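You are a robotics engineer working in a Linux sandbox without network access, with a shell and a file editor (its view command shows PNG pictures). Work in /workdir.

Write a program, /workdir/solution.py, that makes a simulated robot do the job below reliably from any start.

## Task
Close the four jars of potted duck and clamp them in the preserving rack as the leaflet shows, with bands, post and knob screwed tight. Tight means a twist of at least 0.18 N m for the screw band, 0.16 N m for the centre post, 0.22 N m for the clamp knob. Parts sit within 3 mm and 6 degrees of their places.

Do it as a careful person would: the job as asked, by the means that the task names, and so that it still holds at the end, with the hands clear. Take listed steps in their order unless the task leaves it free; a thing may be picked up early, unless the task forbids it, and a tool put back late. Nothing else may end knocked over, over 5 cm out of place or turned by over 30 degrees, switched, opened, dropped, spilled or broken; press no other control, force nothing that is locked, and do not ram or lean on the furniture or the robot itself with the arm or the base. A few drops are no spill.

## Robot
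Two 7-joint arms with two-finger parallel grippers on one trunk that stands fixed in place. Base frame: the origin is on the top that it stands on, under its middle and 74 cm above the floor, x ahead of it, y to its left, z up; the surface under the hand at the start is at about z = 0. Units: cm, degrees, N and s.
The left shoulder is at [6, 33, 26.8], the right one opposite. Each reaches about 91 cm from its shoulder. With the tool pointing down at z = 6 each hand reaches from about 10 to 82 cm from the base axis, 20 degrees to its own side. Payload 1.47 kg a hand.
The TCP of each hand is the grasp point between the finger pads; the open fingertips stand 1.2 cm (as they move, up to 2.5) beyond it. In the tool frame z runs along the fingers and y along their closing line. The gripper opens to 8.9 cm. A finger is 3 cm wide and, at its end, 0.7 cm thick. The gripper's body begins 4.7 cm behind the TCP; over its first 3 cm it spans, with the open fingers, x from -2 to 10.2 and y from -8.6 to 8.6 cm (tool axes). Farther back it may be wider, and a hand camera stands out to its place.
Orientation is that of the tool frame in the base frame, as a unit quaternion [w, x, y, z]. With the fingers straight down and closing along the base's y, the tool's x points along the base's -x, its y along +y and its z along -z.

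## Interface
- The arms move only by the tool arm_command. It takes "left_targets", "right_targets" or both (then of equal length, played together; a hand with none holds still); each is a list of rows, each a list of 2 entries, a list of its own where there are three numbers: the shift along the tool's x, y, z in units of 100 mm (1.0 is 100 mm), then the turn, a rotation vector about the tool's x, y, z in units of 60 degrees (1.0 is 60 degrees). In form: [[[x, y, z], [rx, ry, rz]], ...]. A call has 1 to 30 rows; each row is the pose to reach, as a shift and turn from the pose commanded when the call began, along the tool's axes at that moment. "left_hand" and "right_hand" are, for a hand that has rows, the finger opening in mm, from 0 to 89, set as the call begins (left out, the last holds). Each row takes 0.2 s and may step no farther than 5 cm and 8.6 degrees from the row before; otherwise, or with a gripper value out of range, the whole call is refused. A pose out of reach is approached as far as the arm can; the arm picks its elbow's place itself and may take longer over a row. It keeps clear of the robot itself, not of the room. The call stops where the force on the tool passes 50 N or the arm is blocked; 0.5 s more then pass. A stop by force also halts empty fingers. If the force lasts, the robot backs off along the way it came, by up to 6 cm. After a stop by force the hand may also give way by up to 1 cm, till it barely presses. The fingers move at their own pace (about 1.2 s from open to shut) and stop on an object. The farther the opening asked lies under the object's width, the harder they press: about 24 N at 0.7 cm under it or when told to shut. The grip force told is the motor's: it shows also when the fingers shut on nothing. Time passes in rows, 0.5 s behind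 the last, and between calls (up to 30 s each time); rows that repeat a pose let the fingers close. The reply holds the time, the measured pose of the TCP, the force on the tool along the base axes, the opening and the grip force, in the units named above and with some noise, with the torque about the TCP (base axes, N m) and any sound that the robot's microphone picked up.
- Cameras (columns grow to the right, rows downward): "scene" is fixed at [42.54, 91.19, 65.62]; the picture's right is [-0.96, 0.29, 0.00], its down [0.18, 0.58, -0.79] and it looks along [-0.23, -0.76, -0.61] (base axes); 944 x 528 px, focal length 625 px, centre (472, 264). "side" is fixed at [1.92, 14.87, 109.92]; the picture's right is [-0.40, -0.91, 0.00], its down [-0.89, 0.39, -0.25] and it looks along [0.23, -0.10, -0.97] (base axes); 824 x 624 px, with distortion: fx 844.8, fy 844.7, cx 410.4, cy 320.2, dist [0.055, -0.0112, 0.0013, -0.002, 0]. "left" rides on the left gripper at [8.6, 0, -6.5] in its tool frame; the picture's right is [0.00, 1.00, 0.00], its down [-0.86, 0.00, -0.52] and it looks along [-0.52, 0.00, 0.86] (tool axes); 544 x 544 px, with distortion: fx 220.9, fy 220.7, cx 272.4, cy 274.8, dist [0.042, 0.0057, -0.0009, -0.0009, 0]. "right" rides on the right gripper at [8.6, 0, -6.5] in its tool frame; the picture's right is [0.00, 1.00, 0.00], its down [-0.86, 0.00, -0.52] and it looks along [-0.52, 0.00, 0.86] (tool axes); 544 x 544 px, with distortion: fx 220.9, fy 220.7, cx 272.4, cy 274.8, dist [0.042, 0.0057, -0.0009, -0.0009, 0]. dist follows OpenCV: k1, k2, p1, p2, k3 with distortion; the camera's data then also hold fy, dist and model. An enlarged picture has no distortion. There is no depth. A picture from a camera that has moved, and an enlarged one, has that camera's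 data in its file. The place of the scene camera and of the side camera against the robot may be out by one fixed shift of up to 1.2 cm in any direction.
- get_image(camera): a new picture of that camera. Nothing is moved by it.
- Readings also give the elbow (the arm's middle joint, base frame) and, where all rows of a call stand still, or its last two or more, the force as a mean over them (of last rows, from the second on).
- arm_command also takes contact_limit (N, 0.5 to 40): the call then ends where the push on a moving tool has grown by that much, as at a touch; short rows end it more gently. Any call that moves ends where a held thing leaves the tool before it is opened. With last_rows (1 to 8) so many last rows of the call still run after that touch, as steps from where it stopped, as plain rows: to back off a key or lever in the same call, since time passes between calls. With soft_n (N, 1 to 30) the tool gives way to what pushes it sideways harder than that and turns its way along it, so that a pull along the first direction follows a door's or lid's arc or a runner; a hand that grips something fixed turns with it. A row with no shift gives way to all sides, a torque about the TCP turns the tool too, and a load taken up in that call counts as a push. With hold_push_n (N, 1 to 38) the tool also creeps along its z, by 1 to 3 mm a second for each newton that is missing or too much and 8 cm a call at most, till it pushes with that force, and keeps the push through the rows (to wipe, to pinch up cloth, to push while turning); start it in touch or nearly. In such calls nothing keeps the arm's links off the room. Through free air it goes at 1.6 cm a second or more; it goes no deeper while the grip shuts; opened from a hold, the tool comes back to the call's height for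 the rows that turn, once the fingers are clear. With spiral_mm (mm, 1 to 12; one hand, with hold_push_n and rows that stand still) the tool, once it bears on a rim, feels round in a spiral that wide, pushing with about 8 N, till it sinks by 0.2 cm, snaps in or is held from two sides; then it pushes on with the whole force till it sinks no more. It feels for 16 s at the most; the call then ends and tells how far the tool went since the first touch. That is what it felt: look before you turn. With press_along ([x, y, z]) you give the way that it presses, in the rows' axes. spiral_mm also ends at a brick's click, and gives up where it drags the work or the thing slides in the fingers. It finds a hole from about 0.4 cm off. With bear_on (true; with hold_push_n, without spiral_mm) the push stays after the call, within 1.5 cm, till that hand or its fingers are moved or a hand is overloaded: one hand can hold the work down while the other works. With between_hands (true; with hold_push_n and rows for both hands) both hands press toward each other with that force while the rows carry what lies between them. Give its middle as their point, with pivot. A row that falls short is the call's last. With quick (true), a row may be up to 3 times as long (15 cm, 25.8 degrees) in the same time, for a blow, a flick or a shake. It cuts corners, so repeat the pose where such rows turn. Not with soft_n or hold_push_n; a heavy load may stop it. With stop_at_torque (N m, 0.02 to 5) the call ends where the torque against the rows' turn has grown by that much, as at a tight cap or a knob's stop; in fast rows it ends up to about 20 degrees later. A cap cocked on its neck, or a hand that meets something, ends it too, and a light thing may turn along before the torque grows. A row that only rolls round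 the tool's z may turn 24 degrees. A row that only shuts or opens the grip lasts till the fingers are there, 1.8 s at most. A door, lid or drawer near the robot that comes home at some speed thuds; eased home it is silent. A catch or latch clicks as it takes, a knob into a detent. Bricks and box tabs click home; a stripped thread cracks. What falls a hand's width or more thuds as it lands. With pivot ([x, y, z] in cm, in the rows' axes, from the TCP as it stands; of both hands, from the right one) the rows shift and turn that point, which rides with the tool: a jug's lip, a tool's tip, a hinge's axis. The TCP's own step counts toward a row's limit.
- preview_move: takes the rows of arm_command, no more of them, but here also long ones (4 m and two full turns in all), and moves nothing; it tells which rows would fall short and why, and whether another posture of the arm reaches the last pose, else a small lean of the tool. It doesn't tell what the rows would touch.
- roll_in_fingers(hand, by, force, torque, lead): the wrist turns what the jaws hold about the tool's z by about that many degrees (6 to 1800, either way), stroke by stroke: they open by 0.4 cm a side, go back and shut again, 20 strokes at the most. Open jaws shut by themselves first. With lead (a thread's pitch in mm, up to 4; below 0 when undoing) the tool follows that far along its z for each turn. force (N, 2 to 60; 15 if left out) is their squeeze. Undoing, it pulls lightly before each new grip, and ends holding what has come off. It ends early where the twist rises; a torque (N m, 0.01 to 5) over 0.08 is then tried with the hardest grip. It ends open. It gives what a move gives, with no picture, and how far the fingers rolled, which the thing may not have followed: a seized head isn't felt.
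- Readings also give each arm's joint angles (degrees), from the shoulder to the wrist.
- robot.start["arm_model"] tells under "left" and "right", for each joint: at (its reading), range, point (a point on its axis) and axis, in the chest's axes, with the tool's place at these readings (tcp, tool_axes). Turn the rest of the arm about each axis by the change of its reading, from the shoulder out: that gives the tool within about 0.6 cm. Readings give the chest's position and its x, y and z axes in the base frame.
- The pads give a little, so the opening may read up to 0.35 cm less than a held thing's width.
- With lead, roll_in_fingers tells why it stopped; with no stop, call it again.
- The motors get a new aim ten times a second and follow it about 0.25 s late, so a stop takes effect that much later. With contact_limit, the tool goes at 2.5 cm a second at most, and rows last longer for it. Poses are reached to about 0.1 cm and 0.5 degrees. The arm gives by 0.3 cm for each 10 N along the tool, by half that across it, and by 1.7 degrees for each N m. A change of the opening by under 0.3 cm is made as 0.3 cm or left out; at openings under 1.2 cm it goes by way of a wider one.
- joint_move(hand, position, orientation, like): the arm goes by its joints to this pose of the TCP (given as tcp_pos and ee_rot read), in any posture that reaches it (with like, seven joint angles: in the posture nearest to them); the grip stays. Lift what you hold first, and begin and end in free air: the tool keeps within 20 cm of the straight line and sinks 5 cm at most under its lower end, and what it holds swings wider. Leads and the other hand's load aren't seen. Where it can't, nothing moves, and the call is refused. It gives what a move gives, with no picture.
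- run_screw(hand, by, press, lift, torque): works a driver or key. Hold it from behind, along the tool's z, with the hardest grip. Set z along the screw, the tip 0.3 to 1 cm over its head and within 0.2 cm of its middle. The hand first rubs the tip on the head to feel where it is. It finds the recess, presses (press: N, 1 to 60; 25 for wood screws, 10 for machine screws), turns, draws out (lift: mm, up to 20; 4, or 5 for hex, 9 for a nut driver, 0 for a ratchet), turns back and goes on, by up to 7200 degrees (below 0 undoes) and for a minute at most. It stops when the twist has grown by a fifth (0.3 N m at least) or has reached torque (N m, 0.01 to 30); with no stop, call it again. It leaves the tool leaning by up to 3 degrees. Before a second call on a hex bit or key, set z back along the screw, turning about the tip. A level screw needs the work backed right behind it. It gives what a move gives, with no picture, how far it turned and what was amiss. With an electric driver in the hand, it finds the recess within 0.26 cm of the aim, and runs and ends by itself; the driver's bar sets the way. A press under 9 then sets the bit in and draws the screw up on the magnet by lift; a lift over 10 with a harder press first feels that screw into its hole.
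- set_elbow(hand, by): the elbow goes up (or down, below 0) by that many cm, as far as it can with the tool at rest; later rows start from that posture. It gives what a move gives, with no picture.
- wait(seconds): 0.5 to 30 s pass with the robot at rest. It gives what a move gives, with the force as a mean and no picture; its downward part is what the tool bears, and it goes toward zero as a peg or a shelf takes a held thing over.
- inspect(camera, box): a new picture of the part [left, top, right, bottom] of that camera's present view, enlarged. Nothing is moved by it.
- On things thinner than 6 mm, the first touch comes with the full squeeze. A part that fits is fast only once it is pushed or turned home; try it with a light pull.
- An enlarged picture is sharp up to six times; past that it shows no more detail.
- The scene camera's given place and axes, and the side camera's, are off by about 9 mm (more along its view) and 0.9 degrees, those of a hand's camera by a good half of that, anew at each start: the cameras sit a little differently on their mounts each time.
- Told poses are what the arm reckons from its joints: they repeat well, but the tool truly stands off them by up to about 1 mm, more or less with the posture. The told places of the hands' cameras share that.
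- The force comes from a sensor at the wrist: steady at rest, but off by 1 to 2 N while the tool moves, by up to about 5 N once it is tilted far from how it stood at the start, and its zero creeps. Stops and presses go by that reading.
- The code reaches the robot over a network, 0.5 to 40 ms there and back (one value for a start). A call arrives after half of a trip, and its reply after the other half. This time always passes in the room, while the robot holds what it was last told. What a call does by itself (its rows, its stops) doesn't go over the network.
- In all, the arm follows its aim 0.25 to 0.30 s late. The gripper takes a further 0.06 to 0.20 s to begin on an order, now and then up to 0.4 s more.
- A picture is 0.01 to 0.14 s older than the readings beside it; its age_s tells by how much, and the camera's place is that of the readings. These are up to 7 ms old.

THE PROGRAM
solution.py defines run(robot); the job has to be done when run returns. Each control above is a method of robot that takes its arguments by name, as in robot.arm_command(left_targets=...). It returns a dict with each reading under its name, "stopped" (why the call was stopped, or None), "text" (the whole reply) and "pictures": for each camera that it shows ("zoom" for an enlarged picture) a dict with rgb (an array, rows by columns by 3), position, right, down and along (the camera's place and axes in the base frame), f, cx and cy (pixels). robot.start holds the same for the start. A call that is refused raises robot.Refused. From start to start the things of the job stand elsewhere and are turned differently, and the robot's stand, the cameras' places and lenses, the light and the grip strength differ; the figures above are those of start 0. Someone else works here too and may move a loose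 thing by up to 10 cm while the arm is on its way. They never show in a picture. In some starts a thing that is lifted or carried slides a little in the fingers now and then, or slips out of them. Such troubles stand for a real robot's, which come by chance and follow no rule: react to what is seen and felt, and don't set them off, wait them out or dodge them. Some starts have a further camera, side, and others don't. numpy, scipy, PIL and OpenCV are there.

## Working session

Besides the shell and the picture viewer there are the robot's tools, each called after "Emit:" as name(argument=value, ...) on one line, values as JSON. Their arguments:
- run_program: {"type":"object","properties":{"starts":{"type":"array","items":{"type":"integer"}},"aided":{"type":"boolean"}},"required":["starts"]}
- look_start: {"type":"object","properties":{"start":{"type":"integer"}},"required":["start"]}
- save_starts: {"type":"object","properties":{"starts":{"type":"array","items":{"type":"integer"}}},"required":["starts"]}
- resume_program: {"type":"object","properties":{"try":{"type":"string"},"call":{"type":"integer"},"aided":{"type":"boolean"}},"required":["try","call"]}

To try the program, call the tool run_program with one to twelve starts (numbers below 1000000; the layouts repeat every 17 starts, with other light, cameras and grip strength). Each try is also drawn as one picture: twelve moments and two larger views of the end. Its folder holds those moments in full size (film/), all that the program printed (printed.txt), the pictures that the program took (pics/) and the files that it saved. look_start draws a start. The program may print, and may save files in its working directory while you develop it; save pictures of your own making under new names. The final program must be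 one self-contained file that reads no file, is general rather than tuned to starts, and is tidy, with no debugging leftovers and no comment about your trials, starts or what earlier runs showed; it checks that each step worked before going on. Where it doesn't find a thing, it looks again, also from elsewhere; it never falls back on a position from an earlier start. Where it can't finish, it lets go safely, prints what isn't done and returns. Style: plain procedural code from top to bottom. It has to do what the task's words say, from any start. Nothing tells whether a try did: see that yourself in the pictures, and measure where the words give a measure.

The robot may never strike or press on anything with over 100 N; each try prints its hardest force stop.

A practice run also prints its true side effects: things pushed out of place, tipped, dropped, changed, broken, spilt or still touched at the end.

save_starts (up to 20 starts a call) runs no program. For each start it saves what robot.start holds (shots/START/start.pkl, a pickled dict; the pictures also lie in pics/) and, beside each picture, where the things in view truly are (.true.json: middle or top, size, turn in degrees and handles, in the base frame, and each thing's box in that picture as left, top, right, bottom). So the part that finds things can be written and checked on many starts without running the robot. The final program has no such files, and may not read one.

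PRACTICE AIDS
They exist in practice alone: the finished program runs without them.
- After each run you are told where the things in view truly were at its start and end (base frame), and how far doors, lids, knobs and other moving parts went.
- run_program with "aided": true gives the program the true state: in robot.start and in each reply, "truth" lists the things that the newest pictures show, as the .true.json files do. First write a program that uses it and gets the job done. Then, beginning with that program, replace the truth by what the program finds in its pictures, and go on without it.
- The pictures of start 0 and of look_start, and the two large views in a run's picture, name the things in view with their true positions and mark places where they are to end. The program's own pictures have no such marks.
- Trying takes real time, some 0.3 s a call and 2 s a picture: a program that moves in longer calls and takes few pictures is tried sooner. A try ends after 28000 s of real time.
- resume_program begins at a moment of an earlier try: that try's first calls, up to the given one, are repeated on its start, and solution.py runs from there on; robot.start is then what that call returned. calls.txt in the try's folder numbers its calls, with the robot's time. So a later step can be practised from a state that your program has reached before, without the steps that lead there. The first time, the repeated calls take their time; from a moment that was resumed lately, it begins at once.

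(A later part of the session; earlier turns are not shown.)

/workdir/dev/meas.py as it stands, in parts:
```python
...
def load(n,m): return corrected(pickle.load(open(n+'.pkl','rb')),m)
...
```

View /workdir/runs/012_start0/film.png

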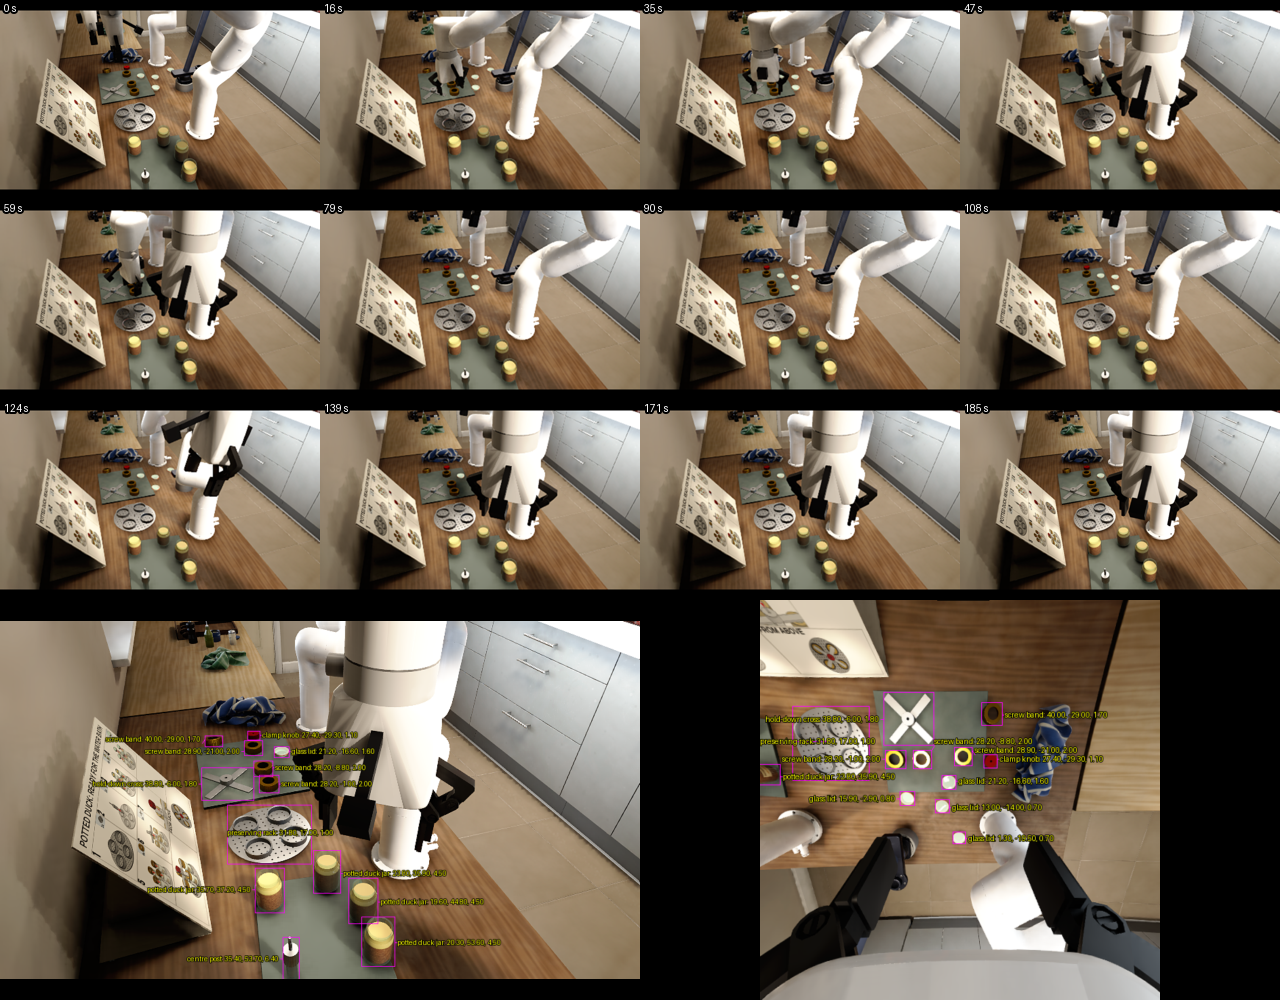

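```bash
cd /workdir && sed -n 300,319p dev/main.py && cat runs/008_start0/printed.txt | cut -c1-220 | head -70; ls runs/009_start0 runs/008_start0
```

```text
    for x, z in ((middle[X], middle[Z] + 3), (middle[X] + 8, middle[Z] + 3), (36, 30), (30, 38)):
        options = postures(hand, frame([x, middle[Y], z], halfway[:3, :3]))
        if len(options):
            routes.append([start, options[norm(options - (start + target) / 2, axis=1).argmin()], target])
    costs = []
    for stops in routes:
        poses, arm = forward(hand, np.linspace(stops[:-1], stops[1:], 13))
        tips = poses[..., :3, 3]
        bulge = norm(tips - np.linspace(tips[0], tips[-1], 13), axis=-1).max()
        costs.append(len(stops) + 20 * (bulge > 17) + crowding(arm[None], around, 4)[0]
                     + crowding(placed(poses, balls)[None], around, 4)[0])
    return routes[int(np.argmin(costs))][1:]


# ---------------------------------------------------------------- moving

def order(control, **arguments):
    """Calls one of the robot's moving controls and returns why it stopped, if it did."""
    rig["now"] = getattr(rig["robot"], control)(**arguments)
    return rig["now"]["stopped"]
    TRUE [('preser', [31.8, 17.0, 1.0], -79.0, 0), ('potted', [36.8, 13.5, 4.3], 81.0, 0), ('glass ', [36.7, 13.5, 7.9], -80.0, 0), ('screw ', [36.8, 13.5, 8.3], 10.0, 0)]
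t 232.3 right [36.83, 13.63, 9.82] [0.001, -0.092, 0.996, 0.002] F [-0.2, -2.2, 8.6] T [-0.08, 0.05, 0.02] gap 5.12 22.9 J [-0.5, 58.3, 76.2, 101.2, -60.1, 72.2, -98.3] stop None
t 233.9 right [36.83, 13.64, 9.76] [-0.001, 0.337, 0.941, 0.003] F [0.0, -3.1, 9.0] T [-0.12, 0.07, 0.02] gap 5.12 23.1 J [2.0, 51.3, 69.6, 102.1, -52.8, 66.3, -51.7] stop None
    TRUE [('preser', [31.8, 17.0, 1.0], -79.0, 0), ('potted', [36.8, 13.6, 4.3], 81.0, 0), ('glass ', [36.7, 13.6, 7.9], -80.0, 0), ('screw ', [36.8, 13.6, 8.2], -39.0, 0)]
t 235.5 right [36.83, 13.63, 9.7] [-0.001, 0.704, 0.71, 0.003] F [-0.8, -2.3, 7.2] T [-0.03, 0.02, 0.02] gap 5.12 23.2 J [6.2, 44.0, 61.5, 103.0, -44.4, 60.7, -5.9] stop None
    TRUE [('preser', [31.8, 17.0, 1.0], -79.0, 0), ('potted', [36.8, 13.6, 4.3], 81.0, 0), ('glass ', [36.7, 13.6, 7.9], -80.0, 0), ('screw ', [36.8, 13.6, 8.1], -90.0, 0)]
t 237.1 right [36.84, 13.66, 9.65] [0.001, 0.938, 0.347, 0.003] F [1.0, -2.2, 7.2] T [0.09, -0.01, 0.03] gap 5.12 23.0 J [12.7, 37.6, 51.9, 103.8, -35.7, 56.2, 39.0] stop None
    TRUE [('preser', [31.8, 17.0, 1.0], -79.0, 0), ('potted', [36.8, 13.6, 4.3], 80.0, 0), ('glass ', [36.7, 13.6, 7.9], -80.0, 0), ('screw ', [36.8, 13.7, 8.1], -139.0, 0)]
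t 238.7 right [36.85, 13.63, 9.55] [-0.002, 0.997, -0.08, 0.003] F [0.1, -2.1, 7.0] T [-0.06, 0.07, 0.02] gap 5.12 23.0 J [20.4, 32.6, 41.6, 104.8, -27.0, 52.5, 83.5] stop None
    TRUE [('preser', [31.8, 17.0, 1.0], -79.0, 0), ('potted', [36.8, 13.6, 4.3], 80.0, 0), ('glass ', [36.7, 13.6, 7.9], -80.0, 0), ('screw ', [36.8, 13.6, 8.0], 171.0, 0)]
t 240.3 right [36.84, 13.62, 9.55] [-0.002, 0.997, -0.08, 0.002] F [0.2, -0.1, 0.0] T [0.03, 0.02, 0.01] gap 6.04 0.1 J [20.4, 32.6, 41.6, 104.8, -26.9, 52.6, 83.5] stop None
t 242.9 right [36.72, 13.55, 9.1] [0.0, -0.093, 0.996, 0.002] F [0.1, 0.0, 0.0] T [0.02, 0.02, 0.0] gap 6.04 0.0 J [1.0, 54.3, 71.6, 102.2, -56.1, 67.8, -100.2] stop None
t 243.9 right [36.83, 13.48, 9.89] [0.0, -0.091, 0.996, 0.002] F [0.0, -0.1, -0.1] T [0.02, 0.0, 0.0] gap 6.04 0.0 J [0.7, 53.6, 72.1, 101.9, -55.3, 68.5, -100.4] stop None
t 245.6 right [36.83, 13.49, 9.91] [0.0, -0.091, 0.996, 0.002] F [0.1, -0.1, 0.2] T [0.01, 0.0, 0.0] gap 5.12 22.6 J [0.8, 53.5, 72.1, 101.9, -55.3, 68.5, -100.4] stop None
t 248.2 right [36.86, 13.62, 9.84] [0.001, -0.09, 0.996, 0.003] F [-0.5, -2.7, 8.4] T [-0.01, 0.05, -0.02] gap 5.12 23.5 J [1.0, 53.6, 71.9, 101.8, -55.3, 68.3, -100.3] stop None
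t 249.8 right [36.86, 13.64, 9.77] [0.002, 0.338, 0.941, 0.002] F [-0.9, -3.1, 8.7] T [-0.08, 0.08, 0.02] gap 5.12 23.4 J [4.6, 46.5, 64.5, 102.6, -47.6, 62.7, -54.3] stop None
    TRUE [('preser', [31.8, 17.0, 1.0], -79.0, 0), ('potted', [36.9, 13.6, 4.3], 80.0, 0), ('glass ', [36.8, 13.6, 7.9], -80.0, 0), ('screw ', [36.9, 13.6, 8.0], 121.0, 0)]
t 251.4 right [36.88, 13.65, 9.65] [0.001, 0.702, 0.712, 0.002] F [-0.3, -0.5, 7.6] T [0.07, -0.01, 0.02] gap 5.12 22.8 J [10.1, 40.0, 55.6, 103.4, -38.9, 57.9, -9.4] stop None
    TRUE [('preser', [31.8, 17.0, 1.0], -79.0, 0), ('potted', [36.9, 13.6, 4.3], 80.0, 0), ('glass ', [36.8, 13.6, 7.9], -80.0, 0), ('screw ', [36.9, 13.6, 7.9], 72.0, 0)]
t 253.2 right [36.89, 13.65, 9.53] [-0.001, 0.938, 0.347, 0.003] F [-1.0, -0.7, 7.8] T [0.1, 0.04, 0.03] gap 5.08 23.1 J [17.1, 34.5, 45.7, 104.4, -30.3, 53.7, 35.7] stop None
    TRUE [('preser', [31.8, 17.0, 1.0], -79.0, 0), ('potted', [36.9, 13.6, 4.3], 80.0, 0), ('glass ', [36.8, 13.6, 7.9], -80.0, 0), ('screw ', [36.9, 13.6, 7.9], 23.0, 0)]
t 254.8 right [36.93, 13.64, 9.4] [-0.002, 0.997, -0.083, 0.002] F [0.7, -0.8, 7.3] T [-0.07, 0.05, 0.02] gap 5.08 22.8 J [25.4, 30.7, 35.3, 105.0, -22.3, 51.1, 80.7] stop None
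    TRUE [('preser', [31.8, 17.0, 1.0], -79.0, 0), ('potted', [36.9, 13.6, 4.3], 80.0, 0), ('glass ', [36.8, 13.6, 7.9], -80.0, 0), ('screw ', [36.9, 13.6, 7.8], -26.0, 0)]
t 256.4 right [36.91, 13.63, 9.39] [-0.002, 0.997, -0.083, 0.001] F [0.2, -0.1, -0.1] T [0.01, 0.03, -0.01] gap 6.0 0.1 J [25.5, 30.6, 35.3, 105.0, -22.3, 51.1, 80.7] stop None
t 259.0 right [36.81, 13.53, 8.92] [-0.001, -0.095, 0.995, 0.002] F [0.2, -0.2, 0.0] T [0.05, 0.03, 0.0] gap 6.0 0.0 J [2.6, 50.9, 67.9, 102.5, -52.4, 64.9, -102.3] stop None
t 260.0 right [36.84, 13.5, 9.74] [-0.001, -0.092, 0.996, 0.001] F [0.1, -0.1, 0.1] T [0.02, 0.02, -0.01] gap 6.0 0.0 J [2.4, 50.2, 68.5, 102.2, -51.5, 65.6, -102.4] stop None
t 261.9 right [36.83, 13.51, 9.75] [-0.001, -0.092, 0.996, 0.001] F [0.2, -0.2, 0.3] T [0.04, 0.01, 0.0] gap 5.04 23.7 J [2.4, 50.2, 68.5, 102.2, -51.5, 65.6, -102.4] stop None
t 264.5 right [36.83, 13.6, 9.75] [0.0, -0.091, 0.996, 0.001] F [-0.6, -2.5, 8.7] T [-0.07, 0.04, -0.02] gap 5.04 23.2 J [2.6, 50.2, 68.4, 102.1, -51.5, 65.6, -102.4] stop None
t 266.1 right [36.85, 13.65, 9.68] [0.002, 0.336, 0.942, 0.001] F [-1.2, -2.8, 8.7] T [-0.07, 0.09, 0.02] gap 5.04 24.3 J [7.0, 43.3, 60.4, 102.9, -43.5, 60.4, -56.8] stop None
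    TRUE [('preser', [31.8, 17.0, 1.0], -79.0, 0), ('potted', [36.9, 13.6, 4.3], 80.0, 0), ('glass ', [36.8, 13.6, 7.9], -80.0, 0), ('screw ', [36.9, 13.6, 7.8], -76.0, 0)]
t 267.7 right [36.82, 13.67, 9.64] [-0.001, 0.703, 0.711, 0.002] F [-0.4, -0.9, 7.5] T [-0.03, 0.01, 0.04] gap 5.04 23.1 J [13.0, 37.2, 51.3, 104.0, -34.7, 55.6, -11.7] stop None
    TRUE [('preser', [31.8, 17.0, 1.0], -79.0, 0), ('potted', [36.8, 13.6, 4.3], 37.0, 0), ('glass ', [36.7, 13.7, 7.9], -123.0, 0), ('screw ', [36.8, 13.6, 7.8], -125.0, 0)]
t 269.6 right [36.9, 13.67, 9.63] [-0.002, 0.938, 0.347, 0.003] F [-0.6, -0.5, 6.8] T [0.0, -0.11, -0.02] gap 5.08 23.9 J [20.7, 32.4, 41.2, 104.7, -26.5, 52.5, 33.3] stop None
    TRUE [('preser', [31.8, 17.0, 1.0], -79.0, 0), ('potted', [36.8, 13.6, 4.3], -12.0, 0), ('glass ', [36.8, 13.7, 7.9], -173.0, 0), ('screw ', [36.9, 13.6, 7.8], -175.0, 0)]
t 271.2 right [36.9, 13.63, 9.6] [-0.002, 0.997, -0.079, 0.003] F [-0.7, -1.0, 7.5] T [-0.05, 0.08, 0.05] gap 5.08 23.3 J [29.1, 29.2, 31.1, 105.2, -19.3, 50.6, 78.4] stop None
    TRUE [('preser', [31.8, 17.0, 1.0], -79.0, 0), ('potted', [36.8, 13.6, 4.3], -62.0, 0), ('glass ', [36.9, 13.7, 7.9], 138.0, 0), ('screw ', [36.8, 13.6, 7.8], 136.0, 0)]
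t 272.6 right [36.9, 13.59, 9.59] [-0.001, 0.997, -0.079, 0.003] F [0.1, -0.1, 0.1] T [0.03, 0.02, 0.0] gap 6.0 0.0 J [29.1, 29.2, 31.0, 105.2, -19.3, 50.6, 78.4] stop None
t 275.2 right [36.82, 13.56, 9.07] [0.001, -0.094, 0.996, 0.003] F [0.1, -0.2, -0.1] T [0.04, 0.02, -0.01] gap 6.0 0.1 J [4.2, 47.6, 64.8, 103.1, -49.0, 62.4, -103.8] stop None
t 276.2 right [36.78, 13.52, 9.64] [0.002, -0.092, 0.996, 0.002] F [0.1, -0.2, -0.1] T [0.05, 0.02, 0.0] gap 6.0 0.1 J [4.0, 47.1, 65.2, 102.9, -48.3, 62.9, -103.9] stop None
t 278.3 right [36.79, 13.52, 9.66] [0.001, -0.092, 0.996, 0.0] F [0.1, -0.3, 0.1] T [0.05, 0.03, -0.01] gap 5.08 23.7 J [4.1, 47.1, 65.1, 102.7, -48.2, 63.2, -103.9] stop None
t 280.9 right [36.82, 13.61, 9.62] [0.002, -0.092, 0.996, 0.0] F [-0.7, -2.5, 8.8] T [-0.07, 0.07, -0.01] gap 5.08 23.4 J [4.4, 47.2, 65.0, 102.5, -48.3, 63.2, -103.9] stop None
t 282.5 right [36.82, 13.6, 9.62] [0.001, -0.092, 0.996, 0.0] F [0.1, -0.2, 0.0] T [0.04, 0.0, -0.01] gap 6.0 0.0 J [4.4, 47.1, 65.0, 102.6, -48.2, 63.1, -103.9] stop None
t 283.4 right [36.82, 13.37, 11.38] [0.001, -0.087, 0.996, 0.001] F [0.1, -0.4, 0.1] T [0.07, 0.01, -0.02] gap 6.0 0.1 J [3.2, 45.4, 66.5, 102.4, -46.5, 64.5, -104.3] stop None
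t 284.6 right [36.79, 13.38, 11.38] [0.001, -0.087, 0.996, 0.001] F [0.1, -0.2, 0.1] T [0.04, 0.01, -0.01] gap 3.29 0.1 J [3.2, 45.4, 66.5, 102.5, -46.4, 64.5, -104.3] stop None
t 286.2 right [36.76, 13.52, 11.29] [0.001, -0.087, 0.996, 0.0] F [-0.1, -0.8, 0.8] T [0.05, 0.01, -0.01] gap 3.29 0.1 J [3.6, 45.6, 66.3, 102.2, -46.5, 64.6, -104.3] stop stopped in row 5 (right hand): the force on the 
t 289.4 right [36.79, 13.66, 11.3] [0.002, -0.088, 0.996, 0.0] F [-1.1, -4.5, 16.8] T [-0.19, 0.07, -0.04] gap 2.88 4.8 J [4.0, 45.7, 66.1, 101.9, -46.5, 64.7, -104.3] stop None
t 290.3 right [36.94, 13.58, 11.27] [0.001, -0.052, 0.999, -0.001] F [0.2, -0.1, 0.1] T [0.03, 0.02, -0.01] gap 3.31 0.0 J [4.4, 45.0, 65.1, 101.7, -45.5, 64.3, -101.0] stop stopped in row 3 (right hand): the held thing 
    TRUE [('preser', [31.8, 17.0, 1.0], -79.0, 0), ('potted', [36.8, 13.6, 4.3], -63.0, 0), ('glass ', [36.8, 13.6, 7.9], 137.0, 0), ('screw ', [36.8, 13.6, 7.8], 133.0, 0)]
t 292.3 right [37.15, 13.69, 11.18] [0.002, 0.155, 0.988, 0.001] F [1.4, -3.9, 15.1] T [-0.21, 0.07, 0.05] gap 3.44 1.7 J [6.9, 42.0, 60.9, 101.8, -41.7, 61.9, -79.4] stop None
    TRUE [('preser', [31.8, 17.0, 1.0], -79.0, 0), ('potted', [36.8, 13.6, 4.3], -77.0, 0), ('glass ', [36.8, 13.7, 7.9], 123.0, 0), ('screw ', [36.7, 13.6, 7.7], 118.0, 0)]
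t 294.9 right [37.18, 13.83, 11.23] [0.003, 0.155, 0.988, -0.001] F [0.4, -6.9, 25.3] T [-0.44, 0.14, 0.05] gap 3.17 4.8 J [7.4, 42.1, 60.6, 101.3, -41.8, 62.3, -79.4] stop None
t 296.3 right [37.23, 13.64, 11.24] [0.003, 0.354, 0.935, 0.0] F [0.4, -9.8, 27.1] T [-0.52, 0.31, 0.22] gap 3.19 4.3 J [9.7, 38.9, 56.5, 102.1, -37.7, 60.0, -58.0] stop None
    TRUE [('preser', [31.8, 17.0, 1.0], -79.0, 0), ('potted', [36.7, 13.6, 4.2], -97.0, 0), ('glass ', [36.8, 13.7, 7.9], 102.0, 0), ('screw ', [36.7, 13.6, 7.7], 96.0, 0)]
t 297.7 right [37.22, 13.56, 11.29] [0.003, 0.542, 0.841, -0.001] F [0.4, -11.5, 25.5] T [-0.42, 0.26, 0.17] gap 3.17 4.1 J [12.6, 36.1, 52.1, 102.5, -33.5, 58.2, -36.6] stop None
    TRUE [('preser', [31.8, 17.0, 1.0], -79.0, 0), ('potted', [36.7, 13.6, 4.3], -118.0, 1), ('glass ', [36.8, 13.7, 7.9], 81.0, 1), ('screw ', [36.7, 13.7, 7.8], 75.0, 1)]
t 300.3 right [37.26, 13.63, 11.25] [0.003, 0.542, 0.841, -0.001] F [-0.7, -15.2, 34.8] T [-0.58, 0.37, 0.21] gap 3.24 6.1 J [12.8, 36.2, 51.9, 102.3, -33.6, 58.3, -36.5] stop None
t 302.0 right [37.34, 13.83, 10.97] [0.006, 0.705, 0.709, 0.007] F [1.2, -6.3, 24.7] T [-0.2, -0.14, 0.16] gap 4.15 5.0 J [16.6, 33.8, 46.8, 103.1, -30.4, 55.6, -14.2] stop None
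    TRUE [('preser', [31.8, 17.0, 1.0], -79.0, 0), ('potted', [36.8, 13.6, 4.3], -130.0, 0), ('glass ', [36.8, 13.6, 7.9], 69.0, 0), ('screw ', [36.8, 13.7, 7.7], 63.0, 0)]
t 304.1 right [37.68, 14.14, 11.16] [0.001, 0.838, 0.545, 0.016] F [4.2, -4.1, 33.3] T [-0.35, -0.2, 0.13] gap 3.19 6.7 J [20.5, 31.7, 41.7, 103.2, -26.9, 53.5, 7.8] stop None
    TRUE [('preser', [31.8, 17.0, 1.0], -79.0, 0), ('potted', [36.7, 13.6, 4.2], -135.0, 0), ('glass ', [36.8, 13.6, 7.9], 64.0, 0), ('screw ', [36.7, 13.6, 7.7], 58.0, 0)]
runs/008_start0:
calls.txt
film
film.png
pics
press.pkl
press.png
printed.txt
solution.py

runs/009_start0:
both.png
calls.txt
film
film.png
g0.pkl
g0.png
g1.pkl
g1.png
h0.pkl
h0.png
h1.pkl
h1.png
pics
printed.txt
solution.py
```

```bash
cd /workdir && cat runs/009_start0/printed.txt | cut -c1-240 | head -60; ls shots shots/12 shots/12/pics; python3 -c "
import json;print(json.dumps(json.load(open('shots/12/pics/000_scene.true.json')))[:900])"
```

```text
    TRUE [('preser', [31.8, 17.0, 1.0], -79.0, 0), ('potted', [36.8, 13.6, 4.3], -62.0, 0), ('glass ', [36.9, 13.7, 7.9], 138.0, 0), ('screw ', [36.8, 13.6, 7.8], 136.0, 0)]
t 274.1 right [36.74, 13.48, 23.49] [-0.001, 0.996, -0.084, 0.0] F [0.0, -0.4, 0.1] T [0.06, 0.0, -0.01] gap 6.0 0.1 J [27.6, 19.5, 34.1, 94.5, -11.4, 69.6, 73.7] stop None
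like [  63.    2.  -33.  146.  109.   62. -148.]
t 279.2 right [36.86, 4.91, 18.47] [-0.432, 0.562, 0.561, 0.428] F [-0.3, -0.2, -3.3] T [0.49, -0.01, -0.04] gap 6.0 0.1 J [49.3, 2.1, -19.1, 145.7, 108.2, 62.0, -147.7] stop None
   >> 
t 280.9 right [36.77, 4.85, 6.34] [-0.428, 0.561, 0.56, 0.434] F [-0.2, 0.0, -3.3] T [0.49, -0.02, -0.03] gap 7.2 0.1 J [45.9, 25.9, -16.8, 141.5, 117.8, 74.8, -164.4] stop None
t 284.7 right [36.82, 12.63, 4.29] [-0.428, 0.561, 0.56, 0.434] F [-0.1, -0.3, -3.3] T [0.5, -0.01, -0.01] gap 7.2 0.1 J [51.7, 33.6, -12.3, 131.5, 127.6, 70.4, -163.3] stop None
t 286.6 right [36.83, 12.62, 4.29] [-0.428, 0.561, 0.56, 0.434] F [-0.1, -0.3, -3.1] T [0.49, -0.02, -0.01] gap 5.12 23.4 J [51.6, 33.6, -12.3, 131.5, 127.6, 70.4, -163.3] stop None
    TRUE [('preser', [31.8, 17.0, 1.0], -79.0, 0), ('potted', [36.8, 13.6, 4.3], -62.0, 0), ('glass ', [36.9, 13.7, 7.9], 138.0, 0), ('screw ', [36.8, 13.6, 7.8], 136.0, 0)]
like [ -3. -62.  -0. 159. -37.  72.  78.]
t 292.3 left [29.28, 47.16, 30.19] [-0.191, 0.76, 0.564, 0.261] F [0.1, -0.3, 0.1] T [0.02, 0.02, 0.0] gap 6.43 0.0 J [-3.0, -62.4, -0.3, 159.1, -37.2, 72.4, 78.2] stop None
   >> 
t 293.3 left [29.28, 47.16, 30.19] [-0.191, 0.76, 0.564, 0.261] F [0.1, -0.2, 0.3] T [-0.01, 0.03, 0.0] gap 6.04 0.1 J [-3.0, -62.4, -0.3, 159.1, -37.2, 72.4, 78.2] stop None
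like [-23. -65.  13. 161. -22.  64. 154.]
t 295.6 left [29.31, 47.21, 30.21] [0.048, 0.136, 0.937, 0.318] F [-0.1, -0.3, 0.1] T [0.02, -0.01, -0.01] gap 6.04 0.1 J [-25.3, -65.0, 14.1, 160.7, -20.0, 63.1, 152.6] stop None
   >> 
t 296.4 left [29.3, 47.2, 30.2] [0.048, 0.137, 0.937, 0.318] F [-0.2, -0.5, 0.0] T [0.05, -0.02, -0.01] gap 6.04 0.1 J [-25.2, -65.1, 14.0, 160.7, -20.1, 63.1, 152.5] stop None
like [ 32. -20.   1. 138.   0.  62. 122.]
t 298.3 left [36.78, 13.53, 22.0] [-0.004, 0.708, 0.706, 0.001] F [0.2, 0.0, 0.3] T [-0.02, 0.03, -0.01] gap 6.04 0.0 J [29.5, -19.6, 2.7, 137.9, 0.7, 62.0, 121.6] stop None
   >> 
t 299.2 left [36.9, 13.51, 14.05] [0.002, 0.707, 0.707, -0.001] F [-0.6, 0.0, 0.4] T [-0.01, -0.08, -0.01] gap 6.04 0.2 J [28.7, -12.9, 3.4, 146.2, 1.3, 46.5, 121.2] stop None
every row is in reach
t 301.9 left [36.88, 13.53, 9.33] [0.002, 0.707, 0.707, -0.001] F [0.1, -0.1, 0.4] T [0.01, 0.02, -0.01] gap 6.04 0.0 J [28.3, -6.6, 3.9, 149.3, 1.0, 37.1, 121.4] stop None
   >> left joints allow a turn about the tool's z of: [300.0, -50.0]
t 303.8 left [36.86, 13.52, 9.37] [0.002, 0.707, 0.707, -0.001] F [-1.4, 0.4, 0.4] T [0.01, -0.05, -0.03] gap 5.12 23.4 J [28.3, -6.7, 3.9, 149.2, 1.0, 37.2, 121.4] stop None
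t 305.2 left [36.86, 13.53, 9.37] [0.002, 0.721, 0.693, -0.001] F [-1.4, 0.4, 0.5] T [-0.03, -0.07, 0.22] gap 5.12 24.0 J [28.4, -6.6, 3.8, 149.2, 1.0, 37.2, 119.2] stop None
   R [1.7, -0.7, -3.2] [0.51, 0.07, -0.27]
t 306.6 left [36.84, 13.48, 9.36] [0.004, 0.741, 0.672, -0.001] F [-2.8, -0.2, 1.2] T [0.03, 0.12, 0.18] gap 5.12 23.0 J [28.7, -6.7, 3.6, 149.3, 1.2, 37.1, 115.7] stop None
   R [1.9, -0.4, -3.3] [0.51, 0.03, -0.22]
    TRUE [('preser', [31.8, 17.0, 1.0], -79.0, 0), ('potted', [36.9, 13.6, 4.3], -62.0, 0), ('glass ', [36.9, 13.7, 7.9], 137.0, 0), ('screw ', [36.9, 13.6, 7.8], 133.0, 0)]
t 308.0 left [36.87, 13.46, 9.35] [0.002, 0.756, 0.655, -0.003] F [-3.2, 0.4, 1.4] T [-0.01, 0.0, 0.33] gap 5.08 23.5 J [28.8, -6.6, 3.4, 149.1, 1.3, 37.2, 113.0] stop None
   R [1.8, -0.4, -3.4] [0.55, 0.01, -0.39]
t 309.4 left [36.86, 13.48, 9.35] [0.003, 0.773, 0.635, -0.003] F [-3.8, 0.0, 1.4] T [-0.03, -0.02, 0.37] gap 5.04 22.5 J [29.0, -6.6, 3.2, 149.1, 1.4, 37.3, 109.8] stop None
   R [1.7, 0.0, -3.0] [0.5, 0.08, -0.4]
    TRUE [('preser', [31.8, 17.0, 1.0], -79.0, 0), ('potted', [36.9, 13.6, 4.3], -62.0, 0), ('glass ', [36.9, 13.7, 7.9], 137.0, 0), ('screw ', [36.9, 13.6, 7.8], 132.0, 0)]
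t 310.8 left [36.85, 13.51, 9.35] [0.004, 0.789, 0.615, -0.004] F [-3.1, -0.7, 0.3] T [-0.08, -0.05, 0.38] gap 5.08 22.2 J [29.2, -6.7, 2.9, 149.3, 1.5, 37.2, 106.7] stop None
   R [1.5, 0.0, -2.6] [0.5, 0.17, -0.43]
t 312.2 left [36.83, 13.44, 9.34] [0.002, 0.803, 0.596, -0.002] F [-3.7, -0.2, 1.4] T [-0.01, 0.1, 0.44] gap 5.08 22.5 J [29.3, -6.6, 3.0, 149.1, 1.0, 37.3, 104.7] stop None
   R [1.8, 0.1, -3.1] [0.56, 0.06, -0.48]
    TRUE [('preser', [31.8, 17.0, 1.0], -79.0, 0), ('potted', [36.9, 13.6, 4.3], -63.0, 0), ('glass ', [36.9, 13.7, 7.9], 136.0, 0), ('screw ', [36.9, 13.6, 7.8], 131.0, 0)]
t 313.6 left [36.83, 13.53, 9.35] [0.003, 0.819, 0.574, -0.002] F [-3.5, -0.1, 1.2] T [-0.02, 0.13, 0.38] gap 5.08 23.4 J [29.5, -6.7, 2.7, 149.4, 1.2, 37.0, 101.3] stop None
   R [1.8, -0.7, -2.9] [0.61, 0.04, -0.45]
t 315.0 left [36.84, 13.54, 9.35] [0.005, 0.834, 0.551, -0.002] F [-3.6, 0.3, 1.2] T [0.04, 0.17, 0.35] gap 5.12 23.6 J [29.6, -6.7, 2.5, 149.4, 1.2, 37.0, 98.1] stop None
   R [2.2, -0.9, -3.1] [0.59, 0.03, -0.41]
    TRUE [('preser', [31.8, 17.0, 1.0], -79.0, 0), ('potted', [36.9, 13.6, 4.3], -63.0, 0), ('glass ', [36.9, 13.7, 7.9], 136.0, 0), ('screw ', [36.9, 13.6, 7.8], 131.0, 0)]
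t 316.4 left [36.85, 13.6, 9.35] [0.005, 0.85, 0.527, -0.002] F [-3.4, 0.9, 0.8] T [0.06, 0.1, 0.32] gap 5.12 23.5 J [29.8, -6.8, 2.3, 149.4, 1.2, 36.9, 94.7] stop None
   R [2.4, -1.2, -3.2] [0.59, 0.03, -0.37]
t 317.8 left [36.85, 13.58, 9.36] [0.003, 0.864, 0.503, -0.003] F [-2.8, 1.1, 0.3] T [0.0, 0.03, 0.25] gap 5.12 23.1 J [29.9, -6.6, 2.1, 149.2, 1.2, 37.3, 91.5] stop None
   R [2.5, -1.2, -3.0] [0.57, 0.07, -0.31]
    TRUE [('preser', [31.8, 17.0, 1.0], -79.0, 0), ('potted', [36.9, 13.6, 4.3], -62.0, 0), ('glass ', [36.9, 13.7, 7.9], 136.0, 0), ('screw ', [36.9, 13.6, 7.8], 131.0, 0)]
t 319.2 left [36.82, 13.58, 9.36] [0.004, 0.877, 0.481, -0.001] F [-2.8, 0.7, 0.0] T [0.02, 0.11, 0.16] gap 5.08 23.0 J [30.1, -6.8, 2.0, 149.4, 0.9, 37.1, 88.9] stop None
   R [2.4, -1.4, -2.9] [0.56, 0.01, -0.23]
t 320.5 left [36.83, 13.52, 9.36] [0.003, 0.89, 0.456, 0.0] F [-4.1, 0.8, 1.6] T [0.02, 0.1, 0.08] gap 5.04 21.7 J [30.3, -6.7, 1.9, 149.4, 0.7, 37.0, 85.9] stop None
   R [2.9, -1.7, -3.1] [0.63, 0.0, -0.11]
    TRUE [('preser', [31.8, 17.0, 1.0], -79.0, 0), ('potted', [36.9, 13.6, 4.3], -62.0, 0), ('glass ', [36.9, 13.6, 7.9], 136.0, 0), ('screw ', [36.9, 13.6, 7.8], 131.0, 0)]
shots:
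0
1
10
11
12
13
14
15
16
2
3
4
5
6
7
8
9

shots/12:
pics
start.pkl

shots/12/pics:
000_left.json
000_left.png
000_left.true.json
000_right.json
000_right.png
000_right.true.json
000_scene.json
000_scene.png
000_scene.true.json
000_side.json
000_side.png
000_side.true.json
{"time_s": 0.0, "things": [{"name": "preserving rack", "centre": [31.0, 36.0, 1.0], "size": [19.6, 19.6, 2.0], "yaw": -89.0, "tilt": 0, "foot_top_z": [0.0, 2.1], "box": [382, 241, 477, 325]}, {"name": "potted duck jar", "centre": [38.9, 66.3, 4.5], "size": [5.2, 5.2, 7.2], "yaw": -150.0, "tilt": 0, "foot_top_z": [0.9, 8.1], "box": [474, 400, 505, 438]}, {"name": "glass lid", "centre": [21.2, 19.0, 1.6], "size": [4.5, 4.5, 1.3], "yaw": -90.0, "tilt": 0, "foot_top_z": [0.9, 2.2], "box": [412, 193, 432, 211]}, {"name": "potted duck jar", "centre": [25.3, 74.7, 4.5], "size": [5.2, 5.2, 7.2], "yaw": -65.0, "tilt": 0, "foot_top_z": [0.9, 8.1], "box": [563, 392, 598, 430]}, {"name": "glass lid", "centre": [20.1, 4.9, 1.6], "size": [4.5, 4.5, 1.3], "yaw": 37.0, "tilt": 0, "foot_top_z": [0.9, 2.2], "box": [382, 152, 401, 169]}, {"name": "potted duck jar", "centre": [41.9, 75.1, 4.1], "size": [5.2
```

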